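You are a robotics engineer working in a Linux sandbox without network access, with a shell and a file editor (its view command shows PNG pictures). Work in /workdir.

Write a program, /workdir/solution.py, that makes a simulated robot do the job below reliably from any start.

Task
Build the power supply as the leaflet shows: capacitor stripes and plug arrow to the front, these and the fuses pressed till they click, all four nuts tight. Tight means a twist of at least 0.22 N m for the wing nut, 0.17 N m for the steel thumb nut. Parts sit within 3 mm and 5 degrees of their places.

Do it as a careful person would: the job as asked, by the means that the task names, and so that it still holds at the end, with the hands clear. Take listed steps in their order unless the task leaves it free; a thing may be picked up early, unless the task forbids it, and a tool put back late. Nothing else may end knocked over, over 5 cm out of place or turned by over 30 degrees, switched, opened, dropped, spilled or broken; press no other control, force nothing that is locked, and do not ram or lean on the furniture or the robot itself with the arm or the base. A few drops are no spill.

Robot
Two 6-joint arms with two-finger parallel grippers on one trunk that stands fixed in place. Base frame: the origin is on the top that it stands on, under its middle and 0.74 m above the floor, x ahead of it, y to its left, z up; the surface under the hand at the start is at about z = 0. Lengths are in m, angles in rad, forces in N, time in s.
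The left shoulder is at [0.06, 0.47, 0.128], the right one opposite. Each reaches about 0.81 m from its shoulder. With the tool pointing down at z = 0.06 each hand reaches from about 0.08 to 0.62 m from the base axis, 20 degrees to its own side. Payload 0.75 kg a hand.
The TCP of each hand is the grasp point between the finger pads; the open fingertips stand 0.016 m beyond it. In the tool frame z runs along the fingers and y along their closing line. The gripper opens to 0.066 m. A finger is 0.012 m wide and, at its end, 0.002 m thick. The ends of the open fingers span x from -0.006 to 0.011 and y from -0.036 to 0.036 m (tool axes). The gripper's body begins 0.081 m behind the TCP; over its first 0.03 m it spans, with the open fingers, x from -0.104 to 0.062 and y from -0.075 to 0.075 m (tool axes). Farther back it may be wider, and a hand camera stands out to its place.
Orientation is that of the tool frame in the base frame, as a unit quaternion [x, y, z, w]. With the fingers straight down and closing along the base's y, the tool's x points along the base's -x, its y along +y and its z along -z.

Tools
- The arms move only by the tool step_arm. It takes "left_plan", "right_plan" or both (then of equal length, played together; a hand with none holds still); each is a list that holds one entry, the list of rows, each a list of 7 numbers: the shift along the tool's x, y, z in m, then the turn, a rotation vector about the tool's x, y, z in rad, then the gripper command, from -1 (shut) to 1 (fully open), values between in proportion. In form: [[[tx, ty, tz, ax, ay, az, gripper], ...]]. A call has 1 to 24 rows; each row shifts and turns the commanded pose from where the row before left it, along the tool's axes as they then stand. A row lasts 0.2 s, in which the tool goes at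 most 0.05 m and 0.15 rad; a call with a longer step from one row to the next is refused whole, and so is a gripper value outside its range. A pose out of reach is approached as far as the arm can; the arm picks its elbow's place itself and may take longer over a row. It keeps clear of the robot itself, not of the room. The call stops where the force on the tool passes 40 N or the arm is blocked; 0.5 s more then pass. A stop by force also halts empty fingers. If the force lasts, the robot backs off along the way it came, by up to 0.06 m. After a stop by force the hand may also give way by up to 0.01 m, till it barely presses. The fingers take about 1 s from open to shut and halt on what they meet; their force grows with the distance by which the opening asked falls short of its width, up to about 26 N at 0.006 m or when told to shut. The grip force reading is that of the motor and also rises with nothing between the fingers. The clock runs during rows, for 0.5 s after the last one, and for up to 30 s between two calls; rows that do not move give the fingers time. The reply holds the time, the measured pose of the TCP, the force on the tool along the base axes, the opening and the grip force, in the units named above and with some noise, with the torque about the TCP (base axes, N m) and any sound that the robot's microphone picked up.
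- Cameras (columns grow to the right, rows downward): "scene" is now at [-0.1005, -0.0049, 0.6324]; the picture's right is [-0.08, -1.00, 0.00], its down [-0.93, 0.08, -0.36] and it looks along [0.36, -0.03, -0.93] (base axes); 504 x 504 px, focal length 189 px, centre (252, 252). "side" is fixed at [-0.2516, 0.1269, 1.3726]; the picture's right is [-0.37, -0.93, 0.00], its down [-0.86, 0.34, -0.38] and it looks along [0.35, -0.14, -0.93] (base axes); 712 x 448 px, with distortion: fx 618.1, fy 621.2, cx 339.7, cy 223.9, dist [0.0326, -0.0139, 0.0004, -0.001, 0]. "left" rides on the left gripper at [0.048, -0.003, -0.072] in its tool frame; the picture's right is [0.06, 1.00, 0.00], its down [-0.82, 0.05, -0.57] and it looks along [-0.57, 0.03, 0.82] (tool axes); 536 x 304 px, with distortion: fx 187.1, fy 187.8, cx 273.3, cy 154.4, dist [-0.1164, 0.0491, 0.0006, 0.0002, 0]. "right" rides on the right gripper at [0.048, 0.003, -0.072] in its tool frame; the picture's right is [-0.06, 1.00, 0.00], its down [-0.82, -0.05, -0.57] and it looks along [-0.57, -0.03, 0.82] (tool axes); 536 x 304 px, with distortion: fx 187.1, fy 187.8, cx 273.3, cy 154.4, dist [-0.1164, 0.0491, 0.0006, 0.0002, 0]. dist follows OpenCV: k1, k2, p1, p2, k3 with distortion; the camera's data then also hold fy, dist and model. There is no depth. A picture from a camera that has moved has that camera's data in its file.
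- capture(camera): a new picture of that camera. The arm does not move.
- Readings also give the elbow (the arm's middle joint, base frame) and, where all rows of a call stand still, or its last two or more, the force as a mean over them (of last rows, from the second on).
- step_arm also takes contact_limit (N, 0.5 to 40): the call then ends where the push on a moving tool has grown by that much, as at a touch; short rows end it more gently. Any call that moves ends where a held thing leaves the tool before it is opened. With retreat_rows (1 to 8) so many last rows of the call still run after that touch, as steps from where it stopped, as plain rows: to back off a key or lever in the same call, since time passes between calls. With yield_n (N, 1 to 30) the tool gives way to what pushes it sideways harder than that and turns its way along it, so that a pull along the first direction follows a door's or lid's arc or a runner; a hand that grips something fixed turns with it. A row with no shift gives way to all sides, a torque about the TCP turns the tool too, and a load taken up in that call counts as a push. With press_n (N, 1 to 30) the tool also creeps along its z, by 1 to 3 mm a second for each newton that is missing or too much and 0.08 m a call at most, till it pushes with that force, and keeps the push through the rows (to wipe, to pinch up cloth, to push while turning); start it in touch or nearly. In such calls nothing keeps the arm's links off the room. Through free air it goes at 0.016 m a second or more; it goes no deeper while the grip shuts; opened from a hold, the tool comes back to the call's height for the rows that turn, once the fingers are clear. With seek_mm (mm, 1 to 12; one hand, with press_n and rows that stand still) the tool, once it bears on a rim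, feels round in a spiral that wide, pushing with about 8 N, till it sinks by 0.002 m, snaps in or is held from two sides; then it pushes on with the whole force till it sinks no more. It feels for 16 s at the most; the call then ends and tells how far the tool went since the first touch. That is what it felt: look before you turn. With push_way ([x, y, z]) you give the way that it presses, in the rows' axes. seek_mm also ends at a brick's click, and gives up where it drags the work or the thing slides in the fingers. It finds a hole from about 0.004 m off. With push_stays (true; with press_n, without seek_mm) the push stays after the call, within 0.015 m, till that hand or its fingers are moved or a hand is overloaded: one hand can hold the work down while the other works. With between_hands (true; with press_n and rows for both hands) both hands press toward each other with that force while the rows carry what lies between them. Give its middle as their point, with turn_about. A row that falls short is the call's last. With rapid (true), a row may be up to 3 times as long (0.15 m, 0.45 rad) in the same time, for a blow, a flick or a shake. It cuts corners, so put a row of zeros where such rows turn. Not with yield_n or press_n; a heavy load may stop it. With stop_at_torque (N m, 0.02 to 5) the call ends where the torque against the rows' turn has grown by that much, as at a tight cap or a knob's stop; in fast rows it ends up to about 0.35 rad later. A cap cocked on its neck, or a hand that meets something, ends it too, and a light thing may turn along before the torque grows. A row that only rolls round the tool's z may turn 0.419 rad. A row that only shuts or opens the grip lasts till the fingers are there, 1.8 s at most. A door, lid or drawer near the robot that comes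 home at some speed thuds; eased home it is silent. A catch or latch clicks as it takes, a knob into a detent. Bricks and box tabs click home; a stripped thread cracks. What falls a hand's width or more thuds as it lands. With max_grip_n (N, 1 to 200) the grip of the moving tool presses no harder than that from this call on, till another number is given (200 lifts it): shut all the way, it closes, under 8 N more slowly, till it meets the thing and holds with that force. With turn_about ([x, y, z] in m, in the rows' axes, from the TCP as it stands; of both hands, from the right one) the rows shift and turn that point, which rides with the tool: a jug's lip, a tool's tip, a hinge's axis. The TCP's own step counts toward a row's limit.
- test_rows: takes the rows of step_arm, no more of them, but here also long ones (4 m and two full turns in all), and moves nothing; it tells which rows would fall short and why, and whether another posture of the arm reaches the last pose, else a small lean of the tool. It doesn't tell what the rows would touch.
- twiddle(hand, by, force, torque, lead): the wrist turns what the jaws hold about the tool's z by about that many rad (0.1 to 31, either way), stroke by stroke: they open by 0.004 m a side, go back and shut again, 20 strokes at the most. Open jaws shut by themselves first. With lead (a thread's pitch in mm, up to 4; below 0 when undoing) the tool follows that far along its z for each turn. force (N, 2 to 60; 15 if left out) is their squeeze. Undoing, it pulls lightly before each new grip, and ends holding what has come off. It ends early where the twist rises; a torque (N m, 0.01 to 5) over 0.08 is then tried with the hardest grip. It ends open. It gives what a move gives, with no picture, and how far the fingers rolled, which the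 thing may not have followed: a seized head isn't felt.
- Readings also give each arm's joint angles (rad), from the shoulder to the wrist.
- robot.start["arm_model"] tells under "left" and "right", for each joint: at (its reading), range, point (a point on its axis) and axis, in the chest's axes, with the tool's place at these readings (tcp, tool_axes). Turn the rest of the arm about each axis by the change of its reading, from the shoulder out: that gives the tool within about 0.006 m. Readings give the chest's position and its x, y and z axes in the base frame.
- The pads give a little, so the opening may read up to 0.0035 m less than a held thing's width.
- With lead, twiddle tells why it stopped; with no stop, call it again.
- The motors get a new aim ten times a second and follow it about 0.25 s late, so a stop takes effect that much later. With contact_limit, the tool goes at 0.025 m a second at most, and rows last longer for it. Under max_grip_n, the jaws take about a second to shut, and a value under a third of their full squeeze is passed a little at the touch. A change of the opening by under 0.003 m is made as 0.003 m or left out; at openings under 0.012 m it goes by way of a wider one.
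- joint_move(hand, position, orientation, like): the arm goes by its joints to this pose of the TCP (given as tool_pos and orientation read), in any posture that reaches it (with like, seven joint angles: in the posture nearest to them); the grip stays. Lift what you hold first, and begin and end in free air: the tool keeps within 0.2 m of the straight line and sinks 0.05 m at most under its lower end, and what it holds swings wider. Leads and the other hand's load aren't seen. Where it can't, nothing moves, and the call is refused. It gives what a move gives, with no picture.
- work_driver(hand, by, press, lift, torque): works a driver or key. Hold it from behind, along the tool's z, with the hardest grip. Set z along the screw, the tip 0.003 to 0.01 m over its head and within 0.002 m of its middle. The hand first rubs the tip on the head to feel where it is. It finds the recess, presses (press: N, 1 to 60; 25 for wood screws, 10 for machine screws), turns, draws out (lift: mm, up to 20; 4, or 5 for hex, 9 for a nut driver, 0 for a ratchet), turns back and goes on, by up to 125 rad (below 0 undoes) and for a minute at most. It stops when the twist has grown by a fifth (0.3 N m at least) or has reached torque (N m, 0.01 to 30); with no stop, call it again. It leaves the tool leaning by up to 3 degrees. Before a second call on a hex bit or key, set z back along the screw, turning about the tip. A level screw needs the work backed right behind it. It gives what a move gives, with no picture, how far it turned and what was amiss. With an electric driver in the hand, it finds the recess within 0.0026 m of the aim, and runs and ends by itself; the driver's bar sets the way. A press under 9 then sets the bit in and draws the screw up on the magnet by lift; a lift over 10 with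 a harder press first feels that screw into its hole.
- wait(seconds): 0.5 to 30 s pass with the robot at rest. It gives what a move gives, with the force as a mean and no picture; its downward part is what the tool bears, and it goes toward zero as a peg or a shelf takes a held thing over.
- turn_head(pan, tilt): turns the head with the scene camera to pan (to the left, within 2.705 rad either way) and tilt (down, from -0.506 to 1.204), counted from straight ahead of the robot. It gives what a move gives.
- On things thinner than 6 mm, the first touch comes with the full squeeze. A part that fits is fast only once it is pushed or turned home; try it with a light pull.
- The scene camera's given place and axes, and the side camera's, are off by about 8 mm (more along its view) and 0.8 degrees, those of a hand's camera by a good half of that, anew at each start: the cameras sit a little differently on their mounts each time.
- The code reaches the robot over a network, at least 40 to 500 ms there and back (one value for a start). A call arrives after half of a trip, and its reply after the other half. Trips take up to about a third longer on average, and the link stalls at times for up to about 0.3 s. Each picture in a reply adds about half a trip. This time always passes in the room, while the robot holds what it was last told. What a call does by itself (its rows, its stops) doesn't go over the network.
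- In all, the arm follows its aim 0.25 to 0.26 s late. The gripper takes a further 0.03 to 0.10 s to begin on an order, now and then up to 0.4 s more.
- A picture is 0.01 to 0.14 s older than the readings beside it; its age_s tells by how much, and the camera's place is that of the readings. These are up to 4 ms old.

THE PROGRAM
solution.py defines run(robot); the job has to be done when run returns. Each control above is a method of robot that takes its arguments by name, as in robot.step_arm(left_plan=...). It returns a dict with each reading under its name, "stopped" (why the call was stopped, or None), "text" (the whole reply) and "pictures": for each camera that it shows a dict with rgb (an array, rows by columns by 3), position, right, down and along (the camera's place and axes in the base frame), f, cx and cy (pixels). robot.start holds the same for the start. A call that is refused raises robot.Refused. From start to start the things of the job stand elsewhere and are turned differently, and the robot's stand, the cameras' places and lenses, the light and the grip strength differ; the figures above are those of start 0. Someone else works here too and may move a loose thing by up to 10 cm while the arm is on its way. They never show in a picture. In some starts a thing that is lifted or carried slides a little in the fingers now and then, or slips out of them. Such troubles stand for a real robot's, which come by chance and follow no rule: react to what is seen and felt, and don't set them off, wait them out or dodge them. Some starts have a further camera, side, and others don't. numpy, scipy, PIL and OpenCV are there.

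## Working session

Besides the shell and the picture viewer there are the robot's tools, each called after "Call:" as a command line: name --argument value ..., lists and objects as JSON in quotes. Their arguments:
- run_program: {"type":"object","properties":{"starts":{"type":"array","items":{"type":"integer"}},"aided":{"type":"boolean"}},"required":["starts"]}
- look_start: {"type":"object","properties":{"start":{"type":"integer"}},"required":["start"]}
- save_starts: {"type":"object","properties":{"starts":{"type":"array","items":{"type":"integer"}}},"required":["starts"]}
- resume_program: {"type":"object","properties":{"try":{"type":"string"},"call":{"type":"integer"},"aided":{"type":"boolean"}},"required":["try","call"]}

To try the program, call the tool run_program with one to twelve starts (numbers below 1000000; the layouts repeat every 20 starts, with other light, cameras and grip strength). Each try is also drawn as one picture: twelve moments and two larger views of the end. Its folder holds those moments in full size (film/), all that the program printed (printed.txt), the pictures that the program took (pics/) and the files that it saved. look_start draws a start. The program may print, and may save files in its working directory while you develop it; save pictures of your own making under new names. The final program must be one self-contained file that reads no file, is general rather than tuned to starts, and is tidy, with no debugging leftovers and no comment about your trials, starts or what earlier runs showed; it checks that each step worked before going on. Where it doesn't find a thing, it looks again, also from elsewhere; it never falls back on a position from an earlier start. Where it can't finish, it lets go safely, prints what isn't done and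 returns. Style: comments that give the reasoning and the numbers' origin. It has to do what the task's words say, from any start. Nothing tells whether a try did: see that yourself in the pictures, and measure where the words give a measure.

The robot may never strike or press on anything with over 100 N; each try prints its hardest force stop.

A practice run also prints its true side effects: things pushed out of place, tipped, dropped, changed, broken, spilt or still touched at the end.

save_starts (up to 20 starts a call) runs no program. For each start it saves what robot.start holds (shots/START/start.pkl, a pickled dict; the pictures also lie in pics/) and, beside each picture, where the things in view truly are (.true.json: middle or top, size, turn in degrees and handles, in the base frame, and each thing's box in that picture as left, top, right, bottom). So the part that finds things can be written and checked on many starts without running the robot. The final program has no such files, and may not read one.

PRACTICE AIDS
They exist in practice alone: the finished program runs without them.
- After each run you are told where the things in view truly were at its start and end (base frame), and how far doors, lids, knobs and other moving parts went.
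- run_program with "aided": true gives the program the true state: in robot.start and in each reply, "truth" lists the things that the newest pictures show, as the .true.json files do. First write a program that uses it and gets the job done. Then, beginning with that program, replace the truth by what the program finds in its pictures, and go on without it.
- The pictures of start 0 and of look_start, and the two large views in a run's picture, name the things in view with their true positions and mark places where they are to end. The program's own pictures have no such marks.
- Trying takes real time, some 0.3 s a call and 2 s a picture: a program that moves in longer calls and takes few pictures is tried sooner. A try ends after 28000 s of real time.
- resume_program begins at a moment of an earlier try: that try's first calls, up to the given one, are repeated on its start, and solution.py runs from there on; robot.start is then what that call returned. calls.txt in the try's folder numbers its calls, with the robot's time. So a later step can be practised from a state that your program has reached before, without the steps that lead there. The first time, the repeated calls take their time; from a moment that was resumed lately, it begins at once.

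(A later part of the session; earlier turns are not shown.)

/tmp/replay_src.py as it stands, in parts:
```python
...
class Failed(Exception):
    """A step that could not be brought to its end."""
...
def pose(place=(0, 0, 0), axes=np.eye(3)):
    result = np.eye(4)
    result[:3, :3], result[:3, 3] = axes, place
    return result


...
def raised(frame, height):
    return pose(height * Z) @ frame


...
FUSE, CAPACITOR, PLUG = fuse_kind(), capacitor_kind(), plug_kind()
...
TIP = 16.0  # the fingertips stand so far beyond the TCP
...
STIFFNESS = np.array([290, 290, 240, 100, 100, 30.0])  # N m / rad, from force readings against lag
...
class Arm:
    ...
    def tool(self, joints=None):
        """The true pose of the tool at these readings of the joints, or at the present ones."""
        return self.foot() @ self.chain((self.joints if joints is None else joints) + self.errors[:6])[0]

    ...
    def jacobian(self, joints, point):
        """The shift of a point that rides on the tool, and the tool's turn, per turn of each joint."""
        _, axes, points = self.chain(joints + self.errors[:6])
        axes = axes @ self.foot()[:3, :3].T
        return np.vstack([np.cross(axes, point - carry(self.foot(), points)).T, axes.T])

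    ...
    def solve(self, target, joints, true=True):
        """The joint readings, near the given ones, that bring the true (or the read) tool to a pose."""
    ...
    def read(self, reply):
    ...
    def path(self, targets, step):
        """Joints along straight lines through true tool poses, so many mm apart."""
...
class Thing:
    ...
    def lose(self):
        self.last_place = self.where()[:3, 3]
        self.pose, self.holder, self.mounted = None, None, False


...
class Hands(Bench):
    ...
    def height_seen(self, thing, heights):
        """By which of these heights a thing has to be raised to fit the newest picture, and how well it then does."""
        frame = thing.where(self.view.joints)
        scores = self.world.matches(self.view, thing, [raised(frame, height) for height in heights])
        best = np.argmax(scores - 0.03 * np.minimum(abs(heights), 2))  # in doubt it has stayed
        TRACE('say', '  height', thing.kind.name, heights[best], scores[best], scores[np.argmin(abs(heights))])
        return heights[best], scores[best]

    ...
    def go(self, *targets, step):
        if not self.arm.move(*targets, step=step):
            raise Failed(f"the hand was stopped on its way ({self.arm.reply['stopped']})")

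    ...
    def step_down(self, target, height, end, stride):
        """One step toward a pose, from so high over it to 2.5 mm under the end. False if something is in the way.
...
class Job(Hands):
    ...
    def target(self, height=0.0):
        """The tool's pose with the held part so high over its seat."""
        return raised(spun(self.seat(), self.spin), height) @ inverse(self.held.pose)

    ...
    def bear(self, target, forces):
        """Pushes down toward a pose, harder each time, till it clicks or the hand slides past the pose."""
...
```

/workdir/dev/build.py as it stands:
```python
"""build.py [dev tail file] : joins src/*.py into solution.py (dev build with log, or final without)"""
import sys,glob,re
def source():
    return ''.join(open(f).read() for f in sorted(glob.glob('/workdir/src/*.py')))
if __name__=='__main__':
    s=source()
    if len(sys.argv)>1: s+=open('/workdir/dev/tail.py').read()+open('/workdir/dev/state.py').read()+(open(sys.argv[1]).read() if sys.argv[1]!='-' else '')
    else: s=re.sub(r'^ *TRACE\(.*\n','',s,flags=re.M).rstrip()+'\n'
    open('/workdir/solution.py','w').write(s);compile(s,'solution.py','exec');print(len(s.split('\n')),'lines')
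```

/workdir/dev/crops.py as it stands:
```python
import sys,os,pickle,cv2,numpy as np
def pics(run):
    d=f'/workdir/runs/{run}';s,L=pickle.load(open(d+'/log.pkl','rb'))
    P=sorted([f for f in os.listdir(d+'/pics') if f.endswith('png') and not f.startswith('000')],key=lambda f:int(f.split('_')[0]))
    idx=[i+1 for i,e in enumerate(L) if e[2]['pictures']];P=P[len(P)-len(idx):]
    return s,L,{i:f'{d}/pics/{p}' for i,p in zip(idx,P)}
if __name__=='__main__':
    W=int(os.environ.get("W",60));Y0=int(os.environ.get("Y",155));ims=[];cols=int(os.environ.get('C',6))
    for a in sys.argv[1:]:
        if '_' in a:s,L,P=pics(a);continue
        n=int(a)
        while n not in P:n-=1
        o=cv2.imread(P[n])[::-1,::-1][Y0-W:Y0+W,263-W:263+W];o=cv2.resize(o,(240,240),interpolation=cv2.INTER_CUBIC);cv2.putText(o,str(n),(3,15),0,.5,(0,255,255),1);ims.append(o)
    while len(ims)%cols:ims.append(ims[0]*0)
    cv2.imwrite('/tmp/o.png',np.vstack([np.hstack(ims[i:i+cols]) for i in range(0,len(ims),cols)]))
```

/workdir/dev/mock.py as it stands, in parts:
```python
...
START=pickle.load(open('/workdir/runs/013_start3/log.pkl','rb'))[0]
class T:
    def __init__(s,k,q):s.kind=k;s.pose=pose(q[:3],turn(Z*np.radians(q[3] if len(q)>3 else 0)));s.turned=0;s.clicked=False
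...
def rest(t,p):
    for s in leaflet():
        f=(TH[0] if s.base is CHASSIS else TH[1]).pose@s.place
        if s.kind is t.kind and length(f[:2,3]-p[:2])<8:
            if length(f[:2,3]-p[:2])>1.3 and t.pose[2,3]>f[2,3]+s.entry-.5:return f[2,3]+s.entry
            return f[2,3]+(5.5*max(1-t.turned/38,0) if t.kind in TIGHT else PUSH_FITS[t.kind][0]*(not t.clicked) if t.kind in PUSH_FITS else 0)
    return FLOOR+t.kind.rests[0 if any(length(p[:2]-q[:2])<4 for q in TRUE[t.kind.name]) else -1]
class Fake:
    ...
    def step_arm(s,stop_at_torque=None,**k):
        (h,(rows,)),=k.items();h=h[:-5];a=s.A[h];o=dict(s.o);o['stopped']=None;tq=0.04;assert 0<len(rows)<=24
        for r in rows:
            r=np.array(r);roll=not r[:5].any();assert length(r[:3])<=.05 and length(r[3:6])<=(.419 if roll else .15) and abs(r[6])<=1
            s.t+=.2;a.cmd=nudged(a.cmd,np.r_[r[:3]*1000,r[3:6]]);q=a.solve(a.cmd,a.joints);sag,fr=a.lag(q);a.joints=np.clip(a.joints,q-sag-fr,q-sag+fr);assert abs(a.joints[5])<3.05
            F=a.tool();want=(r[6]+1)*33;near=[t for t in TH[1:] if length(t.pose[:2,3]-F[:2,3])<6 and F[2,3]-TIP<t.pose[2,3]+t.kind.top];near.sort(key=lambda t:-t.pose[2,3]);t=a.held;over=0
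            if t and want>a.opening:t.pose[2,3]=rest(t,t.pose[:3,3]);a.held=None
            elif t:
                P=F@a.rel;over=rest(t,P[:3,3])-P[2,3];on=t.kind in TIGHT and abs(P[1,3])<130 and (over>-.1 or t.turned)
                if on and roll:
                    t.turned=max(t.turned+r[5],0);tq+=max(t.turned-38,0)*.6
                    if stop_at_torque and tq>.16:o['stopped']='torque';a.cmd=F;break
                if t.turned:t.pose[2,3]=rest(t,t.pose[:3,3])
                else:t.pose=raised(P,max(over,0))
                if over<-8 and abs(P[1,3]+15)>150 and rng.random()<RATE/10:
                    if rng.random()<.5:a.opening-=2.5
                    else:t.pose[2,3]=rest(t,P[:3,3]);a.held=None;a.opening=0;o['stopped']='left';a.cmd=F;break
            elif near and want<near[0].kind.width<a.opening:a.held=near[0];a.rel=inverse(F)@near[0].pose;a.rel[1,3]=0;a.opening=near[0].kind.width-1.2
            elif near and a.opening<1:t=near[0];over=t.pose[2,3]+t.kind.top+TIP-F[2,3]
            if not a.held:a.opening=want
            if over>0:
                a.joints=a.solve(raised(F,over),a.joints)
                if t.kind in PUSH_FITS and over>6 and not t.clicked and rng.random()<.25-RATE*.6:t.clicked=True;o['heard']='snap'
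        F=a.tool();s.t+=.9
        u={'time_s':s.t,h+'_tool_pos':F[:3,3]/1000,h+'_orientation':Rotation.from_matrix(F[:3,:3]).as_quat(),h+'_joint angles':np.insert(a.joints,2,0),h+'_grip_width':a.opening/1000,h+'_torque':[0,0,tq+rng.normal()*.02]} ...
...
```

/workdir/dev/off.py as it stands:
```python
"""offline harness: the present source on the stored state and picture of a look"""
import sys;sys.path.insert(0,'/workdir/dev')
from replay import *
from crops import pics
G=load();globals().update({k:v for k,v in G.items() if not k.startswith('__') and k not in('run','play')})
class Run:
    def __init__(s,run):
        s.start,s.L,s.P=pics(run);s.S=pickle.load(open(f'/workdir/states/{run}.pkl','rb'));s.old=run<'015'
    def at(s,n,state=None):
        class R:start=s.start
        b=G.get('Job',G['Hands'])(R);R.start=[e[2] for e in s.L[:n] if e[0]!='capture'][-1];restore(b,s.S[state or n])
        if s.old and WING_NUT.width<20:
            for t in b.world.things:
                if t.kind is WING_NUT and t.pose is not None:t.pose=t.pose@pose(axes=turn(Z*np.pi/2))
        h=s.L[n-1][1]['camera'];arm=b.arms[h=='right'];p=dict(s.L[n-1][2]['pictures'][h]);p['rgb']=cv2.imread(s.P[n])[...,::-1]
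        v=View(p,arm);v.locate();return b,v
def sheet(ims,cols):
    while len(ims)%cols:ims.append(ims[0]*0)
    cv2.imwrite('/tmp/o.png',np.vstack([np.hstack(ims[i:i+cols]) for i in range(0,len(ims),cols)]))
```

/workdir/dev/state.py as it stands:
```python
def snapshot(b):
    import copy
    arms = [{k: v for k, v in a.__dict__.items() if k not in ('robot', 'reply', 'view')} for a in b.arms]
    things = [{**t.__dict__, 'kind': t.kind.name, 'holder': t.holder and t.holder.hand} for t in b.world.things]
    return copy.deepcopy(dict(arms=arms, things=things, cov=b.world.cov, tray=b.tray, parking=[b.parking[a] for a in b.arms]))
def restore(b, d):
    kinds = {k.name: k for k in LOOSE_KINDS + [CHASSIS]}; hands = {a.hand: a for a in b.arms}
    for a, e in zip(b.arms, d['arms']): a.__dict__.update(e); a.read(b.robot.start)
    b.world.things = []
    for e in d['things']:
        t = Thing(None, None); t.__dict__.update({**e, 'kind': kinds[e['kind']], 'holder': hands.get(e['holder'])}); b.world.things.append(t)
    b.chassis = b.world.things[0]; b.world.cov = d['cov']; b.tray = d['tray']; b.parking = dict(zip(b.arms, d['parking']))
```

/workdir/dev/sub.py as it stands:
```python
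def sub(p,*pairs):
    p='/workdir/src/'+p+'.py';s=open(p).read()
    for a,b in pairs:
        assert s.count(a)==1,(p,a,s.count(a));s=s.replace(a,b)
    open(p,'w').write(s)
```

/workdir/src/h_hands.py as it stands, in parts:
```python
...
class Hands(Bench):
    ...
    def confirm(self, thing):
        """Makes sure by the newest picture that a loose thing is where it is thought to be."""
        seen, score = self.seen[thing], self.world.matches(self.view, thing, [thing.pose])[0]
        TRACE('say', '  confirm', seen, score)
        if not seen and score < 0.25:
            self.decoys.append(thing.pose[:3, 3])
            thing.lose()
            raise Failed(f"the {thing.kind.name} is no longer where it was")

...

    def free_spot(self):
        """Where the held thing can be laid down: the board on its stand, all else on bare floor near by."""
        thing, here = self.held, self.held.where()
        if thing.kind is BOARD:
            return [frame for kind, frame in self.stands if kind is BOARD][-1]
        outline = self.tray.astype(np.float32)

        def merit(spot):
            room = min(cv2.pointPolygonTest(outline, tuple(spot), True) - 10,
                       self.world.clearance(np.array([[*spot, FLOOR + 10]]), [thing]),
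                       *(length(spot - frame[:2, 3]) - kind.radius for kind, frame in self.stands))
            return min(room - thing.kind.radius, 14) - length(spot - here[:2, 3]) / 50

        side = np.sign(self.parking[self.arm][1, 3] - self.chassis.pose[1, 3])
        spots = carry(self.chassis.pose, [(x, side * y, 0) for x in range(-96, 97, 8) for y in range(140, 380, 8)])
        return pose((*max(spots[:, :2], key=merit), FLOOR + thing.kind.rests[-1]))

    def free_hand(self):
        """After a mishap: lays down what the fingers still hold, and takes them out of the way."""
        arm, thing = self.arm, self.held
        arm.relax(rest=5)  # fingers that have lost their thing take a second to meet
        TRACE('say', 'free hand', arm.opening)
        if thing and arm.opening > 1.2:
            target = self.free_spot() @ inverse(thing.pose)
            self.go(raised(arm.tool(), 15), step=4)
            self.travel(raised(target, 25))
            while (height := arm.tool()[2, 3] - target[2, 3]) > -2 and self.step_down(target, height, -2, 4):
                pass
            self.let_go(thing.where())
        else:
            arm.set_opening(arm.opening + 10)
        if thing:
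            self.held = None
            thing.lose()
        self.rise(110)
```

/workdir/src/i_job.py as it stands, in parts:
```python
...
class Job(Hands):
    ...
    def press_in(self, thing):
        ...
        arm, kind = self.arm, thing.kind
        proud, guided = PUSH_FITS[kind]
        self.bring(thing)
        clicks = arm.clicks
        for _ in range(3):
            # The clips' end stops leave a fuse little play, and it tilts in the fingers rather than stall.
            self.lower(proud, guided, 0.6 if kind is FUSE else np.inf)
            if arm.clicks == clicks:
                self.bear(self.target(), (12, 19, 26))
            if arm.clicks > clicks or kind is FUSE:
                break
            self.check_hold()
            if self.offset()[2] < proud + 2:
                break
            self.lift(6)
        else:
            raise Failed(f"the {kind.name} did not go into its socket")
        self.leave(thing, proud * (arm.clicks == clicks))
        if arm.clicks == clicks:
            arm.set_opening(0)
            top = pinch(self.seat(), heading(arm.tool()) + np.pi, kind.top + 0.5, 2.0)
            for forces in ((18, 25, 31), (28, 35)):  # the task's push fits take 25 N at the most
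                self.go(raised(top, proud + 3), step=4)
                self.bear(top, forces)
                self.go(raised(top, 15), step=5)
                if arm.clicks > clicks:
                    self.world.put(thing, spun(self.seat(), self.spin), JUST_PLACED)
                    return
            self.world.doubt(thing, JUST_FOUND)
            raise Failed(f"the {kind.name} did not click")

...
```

```bash
cd /workdir && grep -n "=====" /tmp/said.txt | cut -c1-60 | paste -sd' '; grep -B32 -A6 "MISHAP the fuse did" /tmp/said.txt | cut -c1-150
```

```text
1:[45 85s] ===== pad 21:[67 117s] ===== pad 41:[90 151s] ===== transformer 65:[117 191s] ===== transformer 88:[143 230s] ===== clamp disc 103:[161 258s] ===== clamp disc 118:[179 285s] ===== wing nut 160:[245 404s] ===== wing nut 207:[322 544s] ===== spacer 226:[344 580s] ===== spacer 245:[366 612s] ===== spacer 263:[387 643s] ===== spacer 281:[408 674s] ===== board 298:[428 705s] ===== thumb nut 335:[486 819s] ===== thumb nut 399:[581 984s] ===== fuse
[558 942s]   approach 0 [-0.21 -0.36  0.1 ]
[560 947s]   stroke 26.42 True [-0.6   0.89 19.4 ] 0.06 22.8 22.8 [-0. -1. -1.]
[561 950s]   approach 0 [-0.23 -0.42  0.1 ]
[563 954s]   stroke 30.81 True [-0.66  0.89 19.4 ] 0.02 22.8 22.8 [-0. -1. -1.]
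[564 958s]   approach 0 [-0.25 -0.47  0.1 ]
[566 962s]   stroke 35.2 True [-0.72  0.89 19.4 ] 0.04 22.8 22.8 [-0. -1. -1.]
[567 965s]   approach 0 [-0.27 -0.52  0.1 ]
[569 969s]   stroke 38.4 False [-0.98 -0.5  19.4 ] 0.19 22.8 22.8 [-0. -1. -1.]
[570 969s]   height thumb nut 0.0 0.24 0.24
[571 971s]   approach 0 [3.25 0.44 0.43]
[573 973s]   approach 1 [ 2.32 -0.95  7.5 ]
[575 977s]   approach 2 [-0.29  0.15 -0.04]
[579 982s]   tighten 0.3 [0.49 0.24 0.24] 22.8 [ 2.42 -0.3  19.55]
[581 984s] ===== fuse
[583 989s]   confirm True 0.49
[583 989s]   approach 0 [  0.11   0.24 -26.39]
[585 992s]   approach 1 [-0.02  0.29  0.11]
[585 992s]   confirm True 0.49
[587 994s]   taken True 4.8 [ 1.52  0.   11.39] [ 1.64 -0.08 11.39]
[589 997s]   height fuse 0.0 0.46 0.46
[589 997s]   lifted True 4.8 [ 1.65 -0.16 11.4 ] [0. 0. 0.]
[592 1002s]   height fuse 0.0 0.37 0.37
[594 1005s]   height fuse 0.0 0.37 0.37
[594 1005s]   over (True, True) [ 0.03 -0.09  9.92]
[595 1007s]   lower 0 [ 0.03 -0.07  5.87] [-0. -1. -1.] 
[596 1009s]   lower 0 [ 0.02 -0.07  3.25] [-0. -1. -1.] 
[597 1010s]   bear 12 [-2.29 -5.64  3.2 ] [-0. -1. -1.]
[598 1012s]   bear 19 [ -3.44  -8.36 -15.12] [-0. -1. -1.]
[601 1016s]   height fuse 0.0 0.0 0.0
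[601 1016s]   left False (np.float64(0.0), np.float64(1.873168440426297e-121)) [-0. -0.  3.]
[603 1020s]   bear 18 [ -3.35  -8.13 -14.77] [-0. -1. -1.]
[607 1027s]   bear 28 [ -5.36 -12.97 -25.42] [-0. -1. -1.]
[609 1031s] MISHAP the fuse did not click
[610 1033s] free hand 0.0
[613 1036s]   confirm False 0.0
[613 1036s] MISHAP the fuse is no longer where it was
[614 1039s] free hand 20.0
[623 1055s] FIND fuse [239.47 -32.33  40.01] False
[631 1068s] FIND fuse [ 253.97 -208.94  116.  ] False
```

```bash
cd /workdir && export OMP_NUM_THREADS=1 OPENBLAS_NUM_THREADS=1 && python3 - <<'E'
import sys;sys.path.insert(0,'dev')
from sub import sub
sub('h_hands',("""    def free_spot(self):""","""    def touch_down(self, target):
        \"\"\"Down toward a pose till something is met, or to just under it.\"\"\"
        for _ in range(12):
            height = self.arm.tool()[2, 3] - target[2, 3]
            if height < -1.5 or not self.step_down(target, height, -1.5, 4):
                return

    def free_spot(self):"""),
("""            while (height := arm.tool()[2, 3] - target[2, 3]) > -2 and self.step_down(target, height, -2, 4):
                pass
""","""            self.touch_down(target)
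"""),
("if not seen and score < 0.25:","if not seen and score < 0.25 and not thing.mounted:"),
("""            thing.lose()
            raise Failed(f"the fingers missed""","""            if not thing.mounted:
                thing.lose()
            raise Failed(f"the fingers missed"""))
sub('i_job',("""                self.bear(self.target(), (12, 19, 26))
""","""                self.bear(self.target(), (7, 12) if kind is FUSE else (10, 15, 20, 25))  # a fuse slides at 12 N
"""),
("""                self.go(raised(top, proud + 3), step=4)
""","""                self.go(raised(top, proud + 3), step=4)
                self.touch_down(top)
"""),("((18, 25, 31), (28, 35))","((16, 23, 30), (22, 29, 35))"))
p='dev/mock.py';s=open(p).read()
s=s.replace("a.joints=a.solve(raised(F,over),a.joints)","J=a.jacobian(a.joints,F[:3,3])[2];a.joints=a.joints+J/STIFFNESS*over/(J@(J/STIFFNESS))\n                if a.held and not t.turned:t.pose=a.tool()@a.rel")
open(p,'w').write(s)
E
(for i in 0 1 2; do python3 dev/mock.py $i 0.$i; done >/tmp/a.txt 2>&1 & for i in 3 4 5; do python3 dev/mock.py $i 0.05; done > /tmp/b.txt 2>&1; wait; cat /tmp/a.txt /tmp/b.txt | grep -v '^  ')
```

```text
Trying again: the wing nut did not catch its thread
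Stopped: the wing nut was not found. Not done: wing nut, spacer, spacer, spacer, spacer, board, thumb nut, thumb nut, fuse, fuse, capacitor, capacitor, plug.
end 344 588.2999999999977 16
[342 583s] STOPPED Traceback (most recent call last):
solution.Failed: the wing nut was not found

Trying again: the hand was stopped on its way (left)
Trying again: the wing nut slipped
Trying again: the wing nut did not catch its thread
Stopped: the wing nut was not found. Not done: wing nut, spacer, spacer, spacer, spacer, board, thumb nut, thumb nut, fuse, fuse, capacitor, capacitor, plug.
end 394 673.1000000000078 18
[392 668s] STOPPED Traceback (most recent call last):
solution.Failed: the wing nut was not found

Trying again: the hand was stopped on its way (left)
Trying again: the hand was stopped on its way (left)
Trying again: the hand was stopped on its way (left)
Trying again: the wing nut did not catch its thread
Stopped: the wing nut was not found. Not done: wing nut, spacer, spacer, spacer, spacer, board, thumb nut, thumb nut, fuse, fuse, capacitor, capacitor, plug.
end 407 684.4000000000095 18
[405 679s] STOPPED Traceback (most recent call last):
solution.Failed: the wing nut was not found

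Trying again: the clamp disc slipped
Trying again: the wing nut did not catch its thread
Stopped: the wing nut was not found. Not done: wing nut, spacer, spacer, spacer, spacer, board, thumb nut, thumb nut, fuse, fuse, capacitor, capacitor, plug.
end 374 635.0000000000034 17
[372 629s] STOPPED Traceback (most recent call last):
solution.Failed: the wing nut was not found

Trying again: the transformer is no longer where it was
Trying again: the hand was stopped on its way (left)
Trying again: the hand was stopped on its way (left)
Trying again: the wing nut did not catch its thread
Stopped: the wing nut was not found. Not done: wing nut, spacer, spacer, spacer, spacer, board, thumb nut, thumb nut, fuse, fuse, capacitor, capacitor, plug.
end 396 672.8000000000079 17
[394 667s] STOPPED Traceback (most recent call last):
solution.Failed: the wing nut was not found

Trying again: the hand was stopped on its way (left)
Trying again: the transformer slipped
Trying again: the wing nut did not catch its thread
Stopped: the wing nut was not found. Not done: wing nut, spacer, spacer, spacer, spacer, board, thumb nut, thumb nut, fuse, fuse, capacitor, capacitor, plug.
end 391 667.1000000000072 17
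[389 662s] STOPPED Traceback (most recent call last):
solution.Failed: the wing nut was not found
```

```bash
cd /workdir && grep -B22 -A5 "MISHAP the wing nut did" /tmp/said.txt | cut -c1-150
```

```text
[319 522s]   height wing nut 0.0 0.02 0.02
[321 525s]   height wing nut 0.0 0.02 0.02
[321 525s]   over (True, True) [-0.11  0.01 10.87]
[322 527s]   lower 0 [-0.06 -0.08  6.93] [-1.  1. -0.] 
[323 529s]   lower 0 [ 0.82 -1.57  6.94] [-1.  1. -0.] STALL
[325 533s]   first stroke True [ 1.   -0.97  6.94] 0.04 12.4 [-1.  1. -0.]
[328 538s]   height wing nut 0.0 0.0 0.0
[329 540s]   lower 0 [0.   0.04 8.94] [-1.  1. -0.] 
[330 542s]   lower 0 [ 0.47 -0.75  6.93] [-1.  1. -0.] 
[331 543s]   lower 0 [ 0.92 -1.51  6.94] [-1.  1. -0.] STALL
[333 548s]   first stroke True [ 1.   -0.98  6.94] 0.05 12.4 [-1.  1. -0.]
[336 553s]   height wing nut 0.0 0.0 0.0
[337 555s]   lower 0 [0.01 0.04 8.94] [-1.  1. -0.] 
[338 557s]   lower 0 [ 0.48 -0.75  6.93] [-1.  1. -0.] 
[339 558s]   lower 0 [ 0.92 -1.5   6.94] [-1.  1. -0.] STALL
[341 563s]   first stroke True [ 1.01 -0.98  6.94] 0.03 12.4 [-1.  1. -0.]
[344 568s]   height wing nut 0.0 0.0 0.0
[345 570s]   lower 0 [0.02 0.05 8.94] [-1.  1. -0.] 
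[346 571s]   lower 0 [ 0.48 -0.74  6.94] [-1.  1. -0.] 
[347 573s]   lower 0 [ 0.93 -1.5   6.94] [-1.  1. -0.] STALL
[349 577s]   first stroke True [ 1.01 -0.98  6.94] 0.02 12.4 [-1.  1. -0.]
[352 582s]   height wing nut 0.0 0.0 0.0
[352 582s] MISHAP the wing nut did not catch its thread
[353 585s] free hand 12.4
[372 619s] FIND wing nut [275.48 131.03   4.99] False
[380 634s] FIND wing nut [253.98 177.55 116.  ] False
[388 649s] FIND wing nut [246.   305.84 184.  ] False
[397 665s] FIND wing nut [ 253.98 -208.93  116.  ] False
```

```bash
cd /workdir && export OMP_NUM_THREADS=1 OPENBLAS_NUM_THREADS=1 && sed -i 's/^class T:/ERROR_SPREAD*=1e-3\nclass T:/; s/>1.3 and t.pose/>2 and t.pose/' dev/mock.py && (for i in 0 1 2; do python3 dev/mock.py $i 0.$i; done >/tmp/a.txt 2>&1 & for i in 3 4 5; do python3 dev/mock.py $i 0.05; done > /tmp/b.txt 2>&1; wait; cat /tmp/a.txt /tmp/b.txt | grep -v '^  ' | cut -c1-100); grep -A12 "= wing" /tmp/said.txt | head -30
```

```text
Trying again: the capacitor did not click
Trying again: the fingers missed the capacitor
Trying again: the fingers missed the capacitor
Trying again: the fingers missed the capacitor
Trying again: the fingers missed the capacitor
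Trying again: the fingers missed the capacitor
Stopped: the capacitor could not be fitted. Not done: capacitor, plug.
end 675 1132.900000000059 25
[673 1127s] STOPPED Traceback (most recent call last):
solution.Failed: the capacitor could not be fitted

Trying again: the hand was stopped on its way (left)
Trying again: the wing nut slipped
Trying again: the spacer is no longer where it was
Trying again: the capacitor did not click
Trying again: the fingers missed the capacitor
Trying again: the fingers missed the capacitor
Trying again: the fingers missed the capacitor
Trying again: the fingers missed the capacitor
Trying again: the fingers missed the capacitor
Stopped: the capacitor could not be fitted. Not done: capacitor, capacitor, plug.
end 722 1219.800000000073 30
[720 1214s] STOPPED Traceback (most recent call last):
solution.Failed: the capacitor could not be fitted

Trying again: the hand was stopped on its way (left)
Trying again: the hand was stopped on its way (left)
Trying again: the spacer is no longer where it was
Trying again: the hand was stopped on its way (left)
Trying again: the spacer is no longer where it was
Trying again: the hand was stopped on its way (left)
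Trying again: the fuse did not click
Trying again: the fuse did not click
Trying again: the hand was stopped on its way (left)
The power supply is built.
end 851 1414.0000000001003 35
Trying again: the clamp disc slipped
Trying again: the thumb nut is no longer where it was
Trying again: the thumb nut is no longer where it was
The power supply is built.
end 699 1182.2000000000678 27
Trying again: the transformer is no longer where it was
Trying again: the hand was stopped on its way (left)
Trying again: the hand was stopped on its way (left)
Trying again: the thumb nut is no longer where it was
Trying again: the capacitor did not click
Trying again: the fingers missed the capacitor
Trying again: the fingers missed the capacitor
Trying again: the fingers missed the capacitor
Trying again: the fingers missed the capacitor
Trying again: the fingers missed the capacitor
Stopped: the capacitor could not be fitted. Not done: capacitor, plug.
end 737 1238.3000000000752 33
[735 1233s] STOPPED Traceback (most recent call last):
solution.Failed: the capacitor could not be fitted

Trying again: the hand was stopped on its way (left)
Trying again: the transformer slipped
Trying again: the spacer slipped
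Trying again: the fuse did not click
Trying again: the capacitor did not click
Trying again: the fingers missed the capacitor
Trying again: the fingers missed the capacitor
Trying again: the fingers missed the capacitor
Trying again: the fingers missed the capacitor
Trying again: the fingers missed the capacitor
Stopped: the capacitor could not be fitted. Not done: capacitor, capacitor, plug.
end 763 1278.5000000000805 25
[761 1273s] STOPPED Traceback (most recent call last):
solution.Failed: the capacitor could not be fitted

[220 349s] ===== wing nut
[223 354s]   confirm True 0.5
[223 354s]   approach 0 [ -0.27  -0.25 -33.62]
[225 357s]   approach 1 [-0.23 -0.19  0.09]
[225 357s]   confirm True 0.5
[227 359s]   taken True 12.4 [ 0.95  0.   18.91] [ 0.95 -0.   18.91]
[229 362s]   height wing nut 0.0 0.5 0.5
[229 362s]   lifted True 12.4 [ 0.95 -0.   18.91] [ 0. -0.  0.]
[232 367s]   height wing nut 0.0 0.5 0.5
[234 370s]   height wing nut 0.0 0.5 0.5
[234 370s]   over (True, True) [ 0.08 -0.01 10.96]
[235 372s]   lower 0 [ 0.07 -0.    6.93] [-1.  1. -0.] 
[236 373s]   lower 0 [ 0.56 -1.2   5.51] [-1.  1. -0.] STALL
--
[286 467s] ===== wing nut
[288 472s]   confirm True 0.5
[288 472s]   approach 0 [  0.13  -0.1  -33.56]
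[290 475s]   approach 1 [ 0.09 -0.08  0.15]
[290 475s]   confirm True 0.5
[292 477s]   taken True 12.4 [ 0.6   0.   18.85] [ 0.6  -0.   18.85]
[294 480s]   height wing nut 0.0 0.5 0.5
[294 480s]   lifted True 12.4 [ 0.6  -0.   18.85] [-0. -0. -0.]
[298 489s]   height wing nut 0.0 0.5 0.5
[300 492s]   height wing nut 0.0 0.5 0.5
[300 492s]   over (True, True) [ 0.08  0.08 10.89]
[301 494s]   lower 0 [0.08 0.07 6.82] [-1.  1. -0.] 
[302 496s]   lower 0 [ 0.7  -0.98  5.51] [-1.  1. -0.] STALL
```

```bash
cd /workdir && export OMP_NUM_THREADS=1 OPENBLAS_NUM_THREADS=1 && cat > /tmp/p.py <<'E'
import sys;sys.path.insert(0,'/workdir/dev')
from off import *
R=Run(sys.argv[1]);ref=None;line=''
for n,s in R.S.items():
    h=[i for i,t in enumerate(s['things']) if t['holder']]
    if not h:ref=None;continue
    b,v=R.at(n);t=b.world.things[h[0]];b.view=v
    if ref is None:ref=t.pose;line+=f'\n{t.kind.name} {n}:'
    t.pose=ref
    depth = TIP - t.pose[2, 3] + t.kind.top - 1.5
    r,sc=b.height_seen(t,np.arange(5,-max(depth,1),-.5));line+=f' {r:.1f}/{sc:.2f}'
print(line)
E
python3 /tmp/p.py 013_start3 >/tmp/a.txt & python3 /tmp/p.py 013_start5 >/tmp/b.txt; wait; cat /tmp/a.txt /tmp/b.txt
```

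```text
pad 49: 0.0/0.49 0.0/0.46 0.0/0.54 0.0/0.52 0.0/0.45
pad 81: 0.0/0.49 0.0/0.47 0.0/0.52 0.0/0.51 0.0/0.46
transformer 112: 0.0/0.47 0.0/0.45 0.0/0.48 0.0/0.47 0.0/0.48
transformer 146: 0.0/0.45 0.0/0.43 0.0/0.46 0.0/0.45 0.0/0.47 0.0/0.40 0.0/0.38 0.0/0.38 0.0/0.39
clamp disc 198: 0.0/0.52 0.0/0.47 0.0/0.46 0.0/0.52 0.0/0.56 0.0/0.51 0.0/0.55 0.0/0.53 0.0/0.54 0.0/0.57
clamp disc 241: 0.0/0.50 0.0/0.44 0.0/0.42 0.0/0.46 0.0/0.50
wing nut 263: 0.0/0.35 0.0/0.31 0.5/0.18 0.0/0.20 0.0/0.23 0.0/0.27
wing nut 369: 0.0/0.36 0.0/0.32 0.0/0.12 0.0/0.18 0.0/0.21 0.0/0.27
spacer 477: 0.0/0.44 0.0/0.37 0.0/0.48 0.0/0.44 0.0/0.40
spacer 506: 0.0/0.47 0.0/0.40 0.0/0.37 0.0/0.36 -0.5/0.34
spacer 535: 0.0/0.49 0.0/0.45 0.0/0.45 0.0/0.41 0.0/0.39 0.0/0.38 0.0/0.40 0.0/0.39
spacer 573: 0.0/0.45 0.0/0.41 0.0/0.45 0.0/0.40 0.0/0.36
board 600: 0.0/0.55 0.0/0.55 0.0/0.57 0.0/0.56 0.0/0.57
thumb nut 625: 0.0/0.33 0.0/0.30 0.0/0.40 0.0/0.43 0.0/0.50 -1.5/0.40
thumb nut 716: 0.0/0.36 0.0/0.33 0.0/0.35 0.0/0.38 0.0/0.42 -0.5/0.41
fuse 806: 0.0/0.27 0.0/0.24 -0.5/0.27 -0.5/0.27 -0.5/0.25
fuse 849: 0.0/0.29 0.0/0.23 0.0/0.31 0.0/0.25 1.0/0.23
capacitor 893: 0.0/0.51 0.0/0.57 0.0/0.55 0.0/0.57 0.0/0.59
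capacitor 934: 0.0/0.58 0.0/0.61 0.0/0.56 0.0/0.60 0.0/0.62
plug 975: 0.0/0.54 0.0/0.56 0.0/0.51 0.0/0.51 0.0/0.60

pad 49: -0.5/0.52 -0.5/0.48 -0.5/0.55 0.0/0.54 -0.5/0.49
pad 82: -0.5/0.50 -0.5/0.45 0.0/0.51 0.0/0.50 0.0/0.43
transformer 113: 0.0/0.38 0.0/0.36 0.0/0.35 0.0/0.36 0.0/0.36
transformer 145: 0.0/0.40 -17.0/0.36 -17.0/0.30 -17.0/0.35 -17.0/0.32
clamp disc 178: 0.0/0.48 0.0/0.44 0.0/0.38 0.0/0.54 0.0/0.55
clamp disc 200: 0.0/0.50 0.0/0.44 0.0/0.47 0.0/0.47 0.0/0.46
wing nut 223: 0.0/0.38 0.0/0.34 0.0/0.17 0.5/0.23 0.5/0.27 0.0/0.22
wing nut 330: 0.5/0.37 0.0/0.30 0.0/0.14 0.0/0.18 0.5/0.27 -9.0/0.12
spacer 372: 0.0/0.45 0.0/0.46 0.5/0.49 0.5/0.42 0.5/0.41
spacer 400: 0.0/0.34 0.0/0.44 0.5/0.36 0.5/0.38 0.0/0.39
spacer 429: 0.0/0.40 0.0/0.48 0.0/0.34 0.0/0.37 0.0/0.34 0.0/0.38 0.0/0.38
spacer 463: 0.0/0.42 0.0/0.47 0.0/0.47 0.0/0.43 0.0/0.38
board 491: 0.0/0.59 0.0/0.58 0.0/0.58 0.0/0.56 0.0/0.58
thumb nut 515: 0.0/0.43 0.0/0.36 0.0/0.42 0.0/0.38 0.0/0.45 -0.5/0.49
thumb nut 606: 0.0/0.42 0.0/0.38 0.0/0.41 0.0/0.42 0.0/0.42 2.5/0.42
fuse 696: 0.0/0.29 0.0/0.25 -1.0/0.23 -1.0/0.24 -0.5/0.24
fuse 741: 0.0/0.32 0.5/0.21 0.0/0.25 -0.5/0.31 -0.5/0.28
capacitor 785: 0.0/0.53 0.0/0.58 0.0/0.55 0.0/0.57 0.0/0.58
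capacitor 826: 0.0/0.53 0.0/0.55 -0.5/0.54 -0.5/0.55 0.0/0.56
plug 867: 0.0/0.50 0.0/0.52 0.0/0.42 0.0/0.48 0.0/0.52
```

```bash
cd /workdir && python3 - <<'E'
import sys;sys.path.insert(0,'dev')
from sub import sub
sub('h_hands',("        if score > 0.15:\n","        if score > 0.15 and abs(rise) > 0.7:\n"))
E
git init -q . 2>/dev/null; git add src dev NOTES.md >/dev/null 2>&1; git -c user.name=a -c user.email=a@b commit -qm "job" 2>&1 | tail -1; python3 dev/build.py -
```

```text
bash: line 275: git: command not found
1740 lines
```

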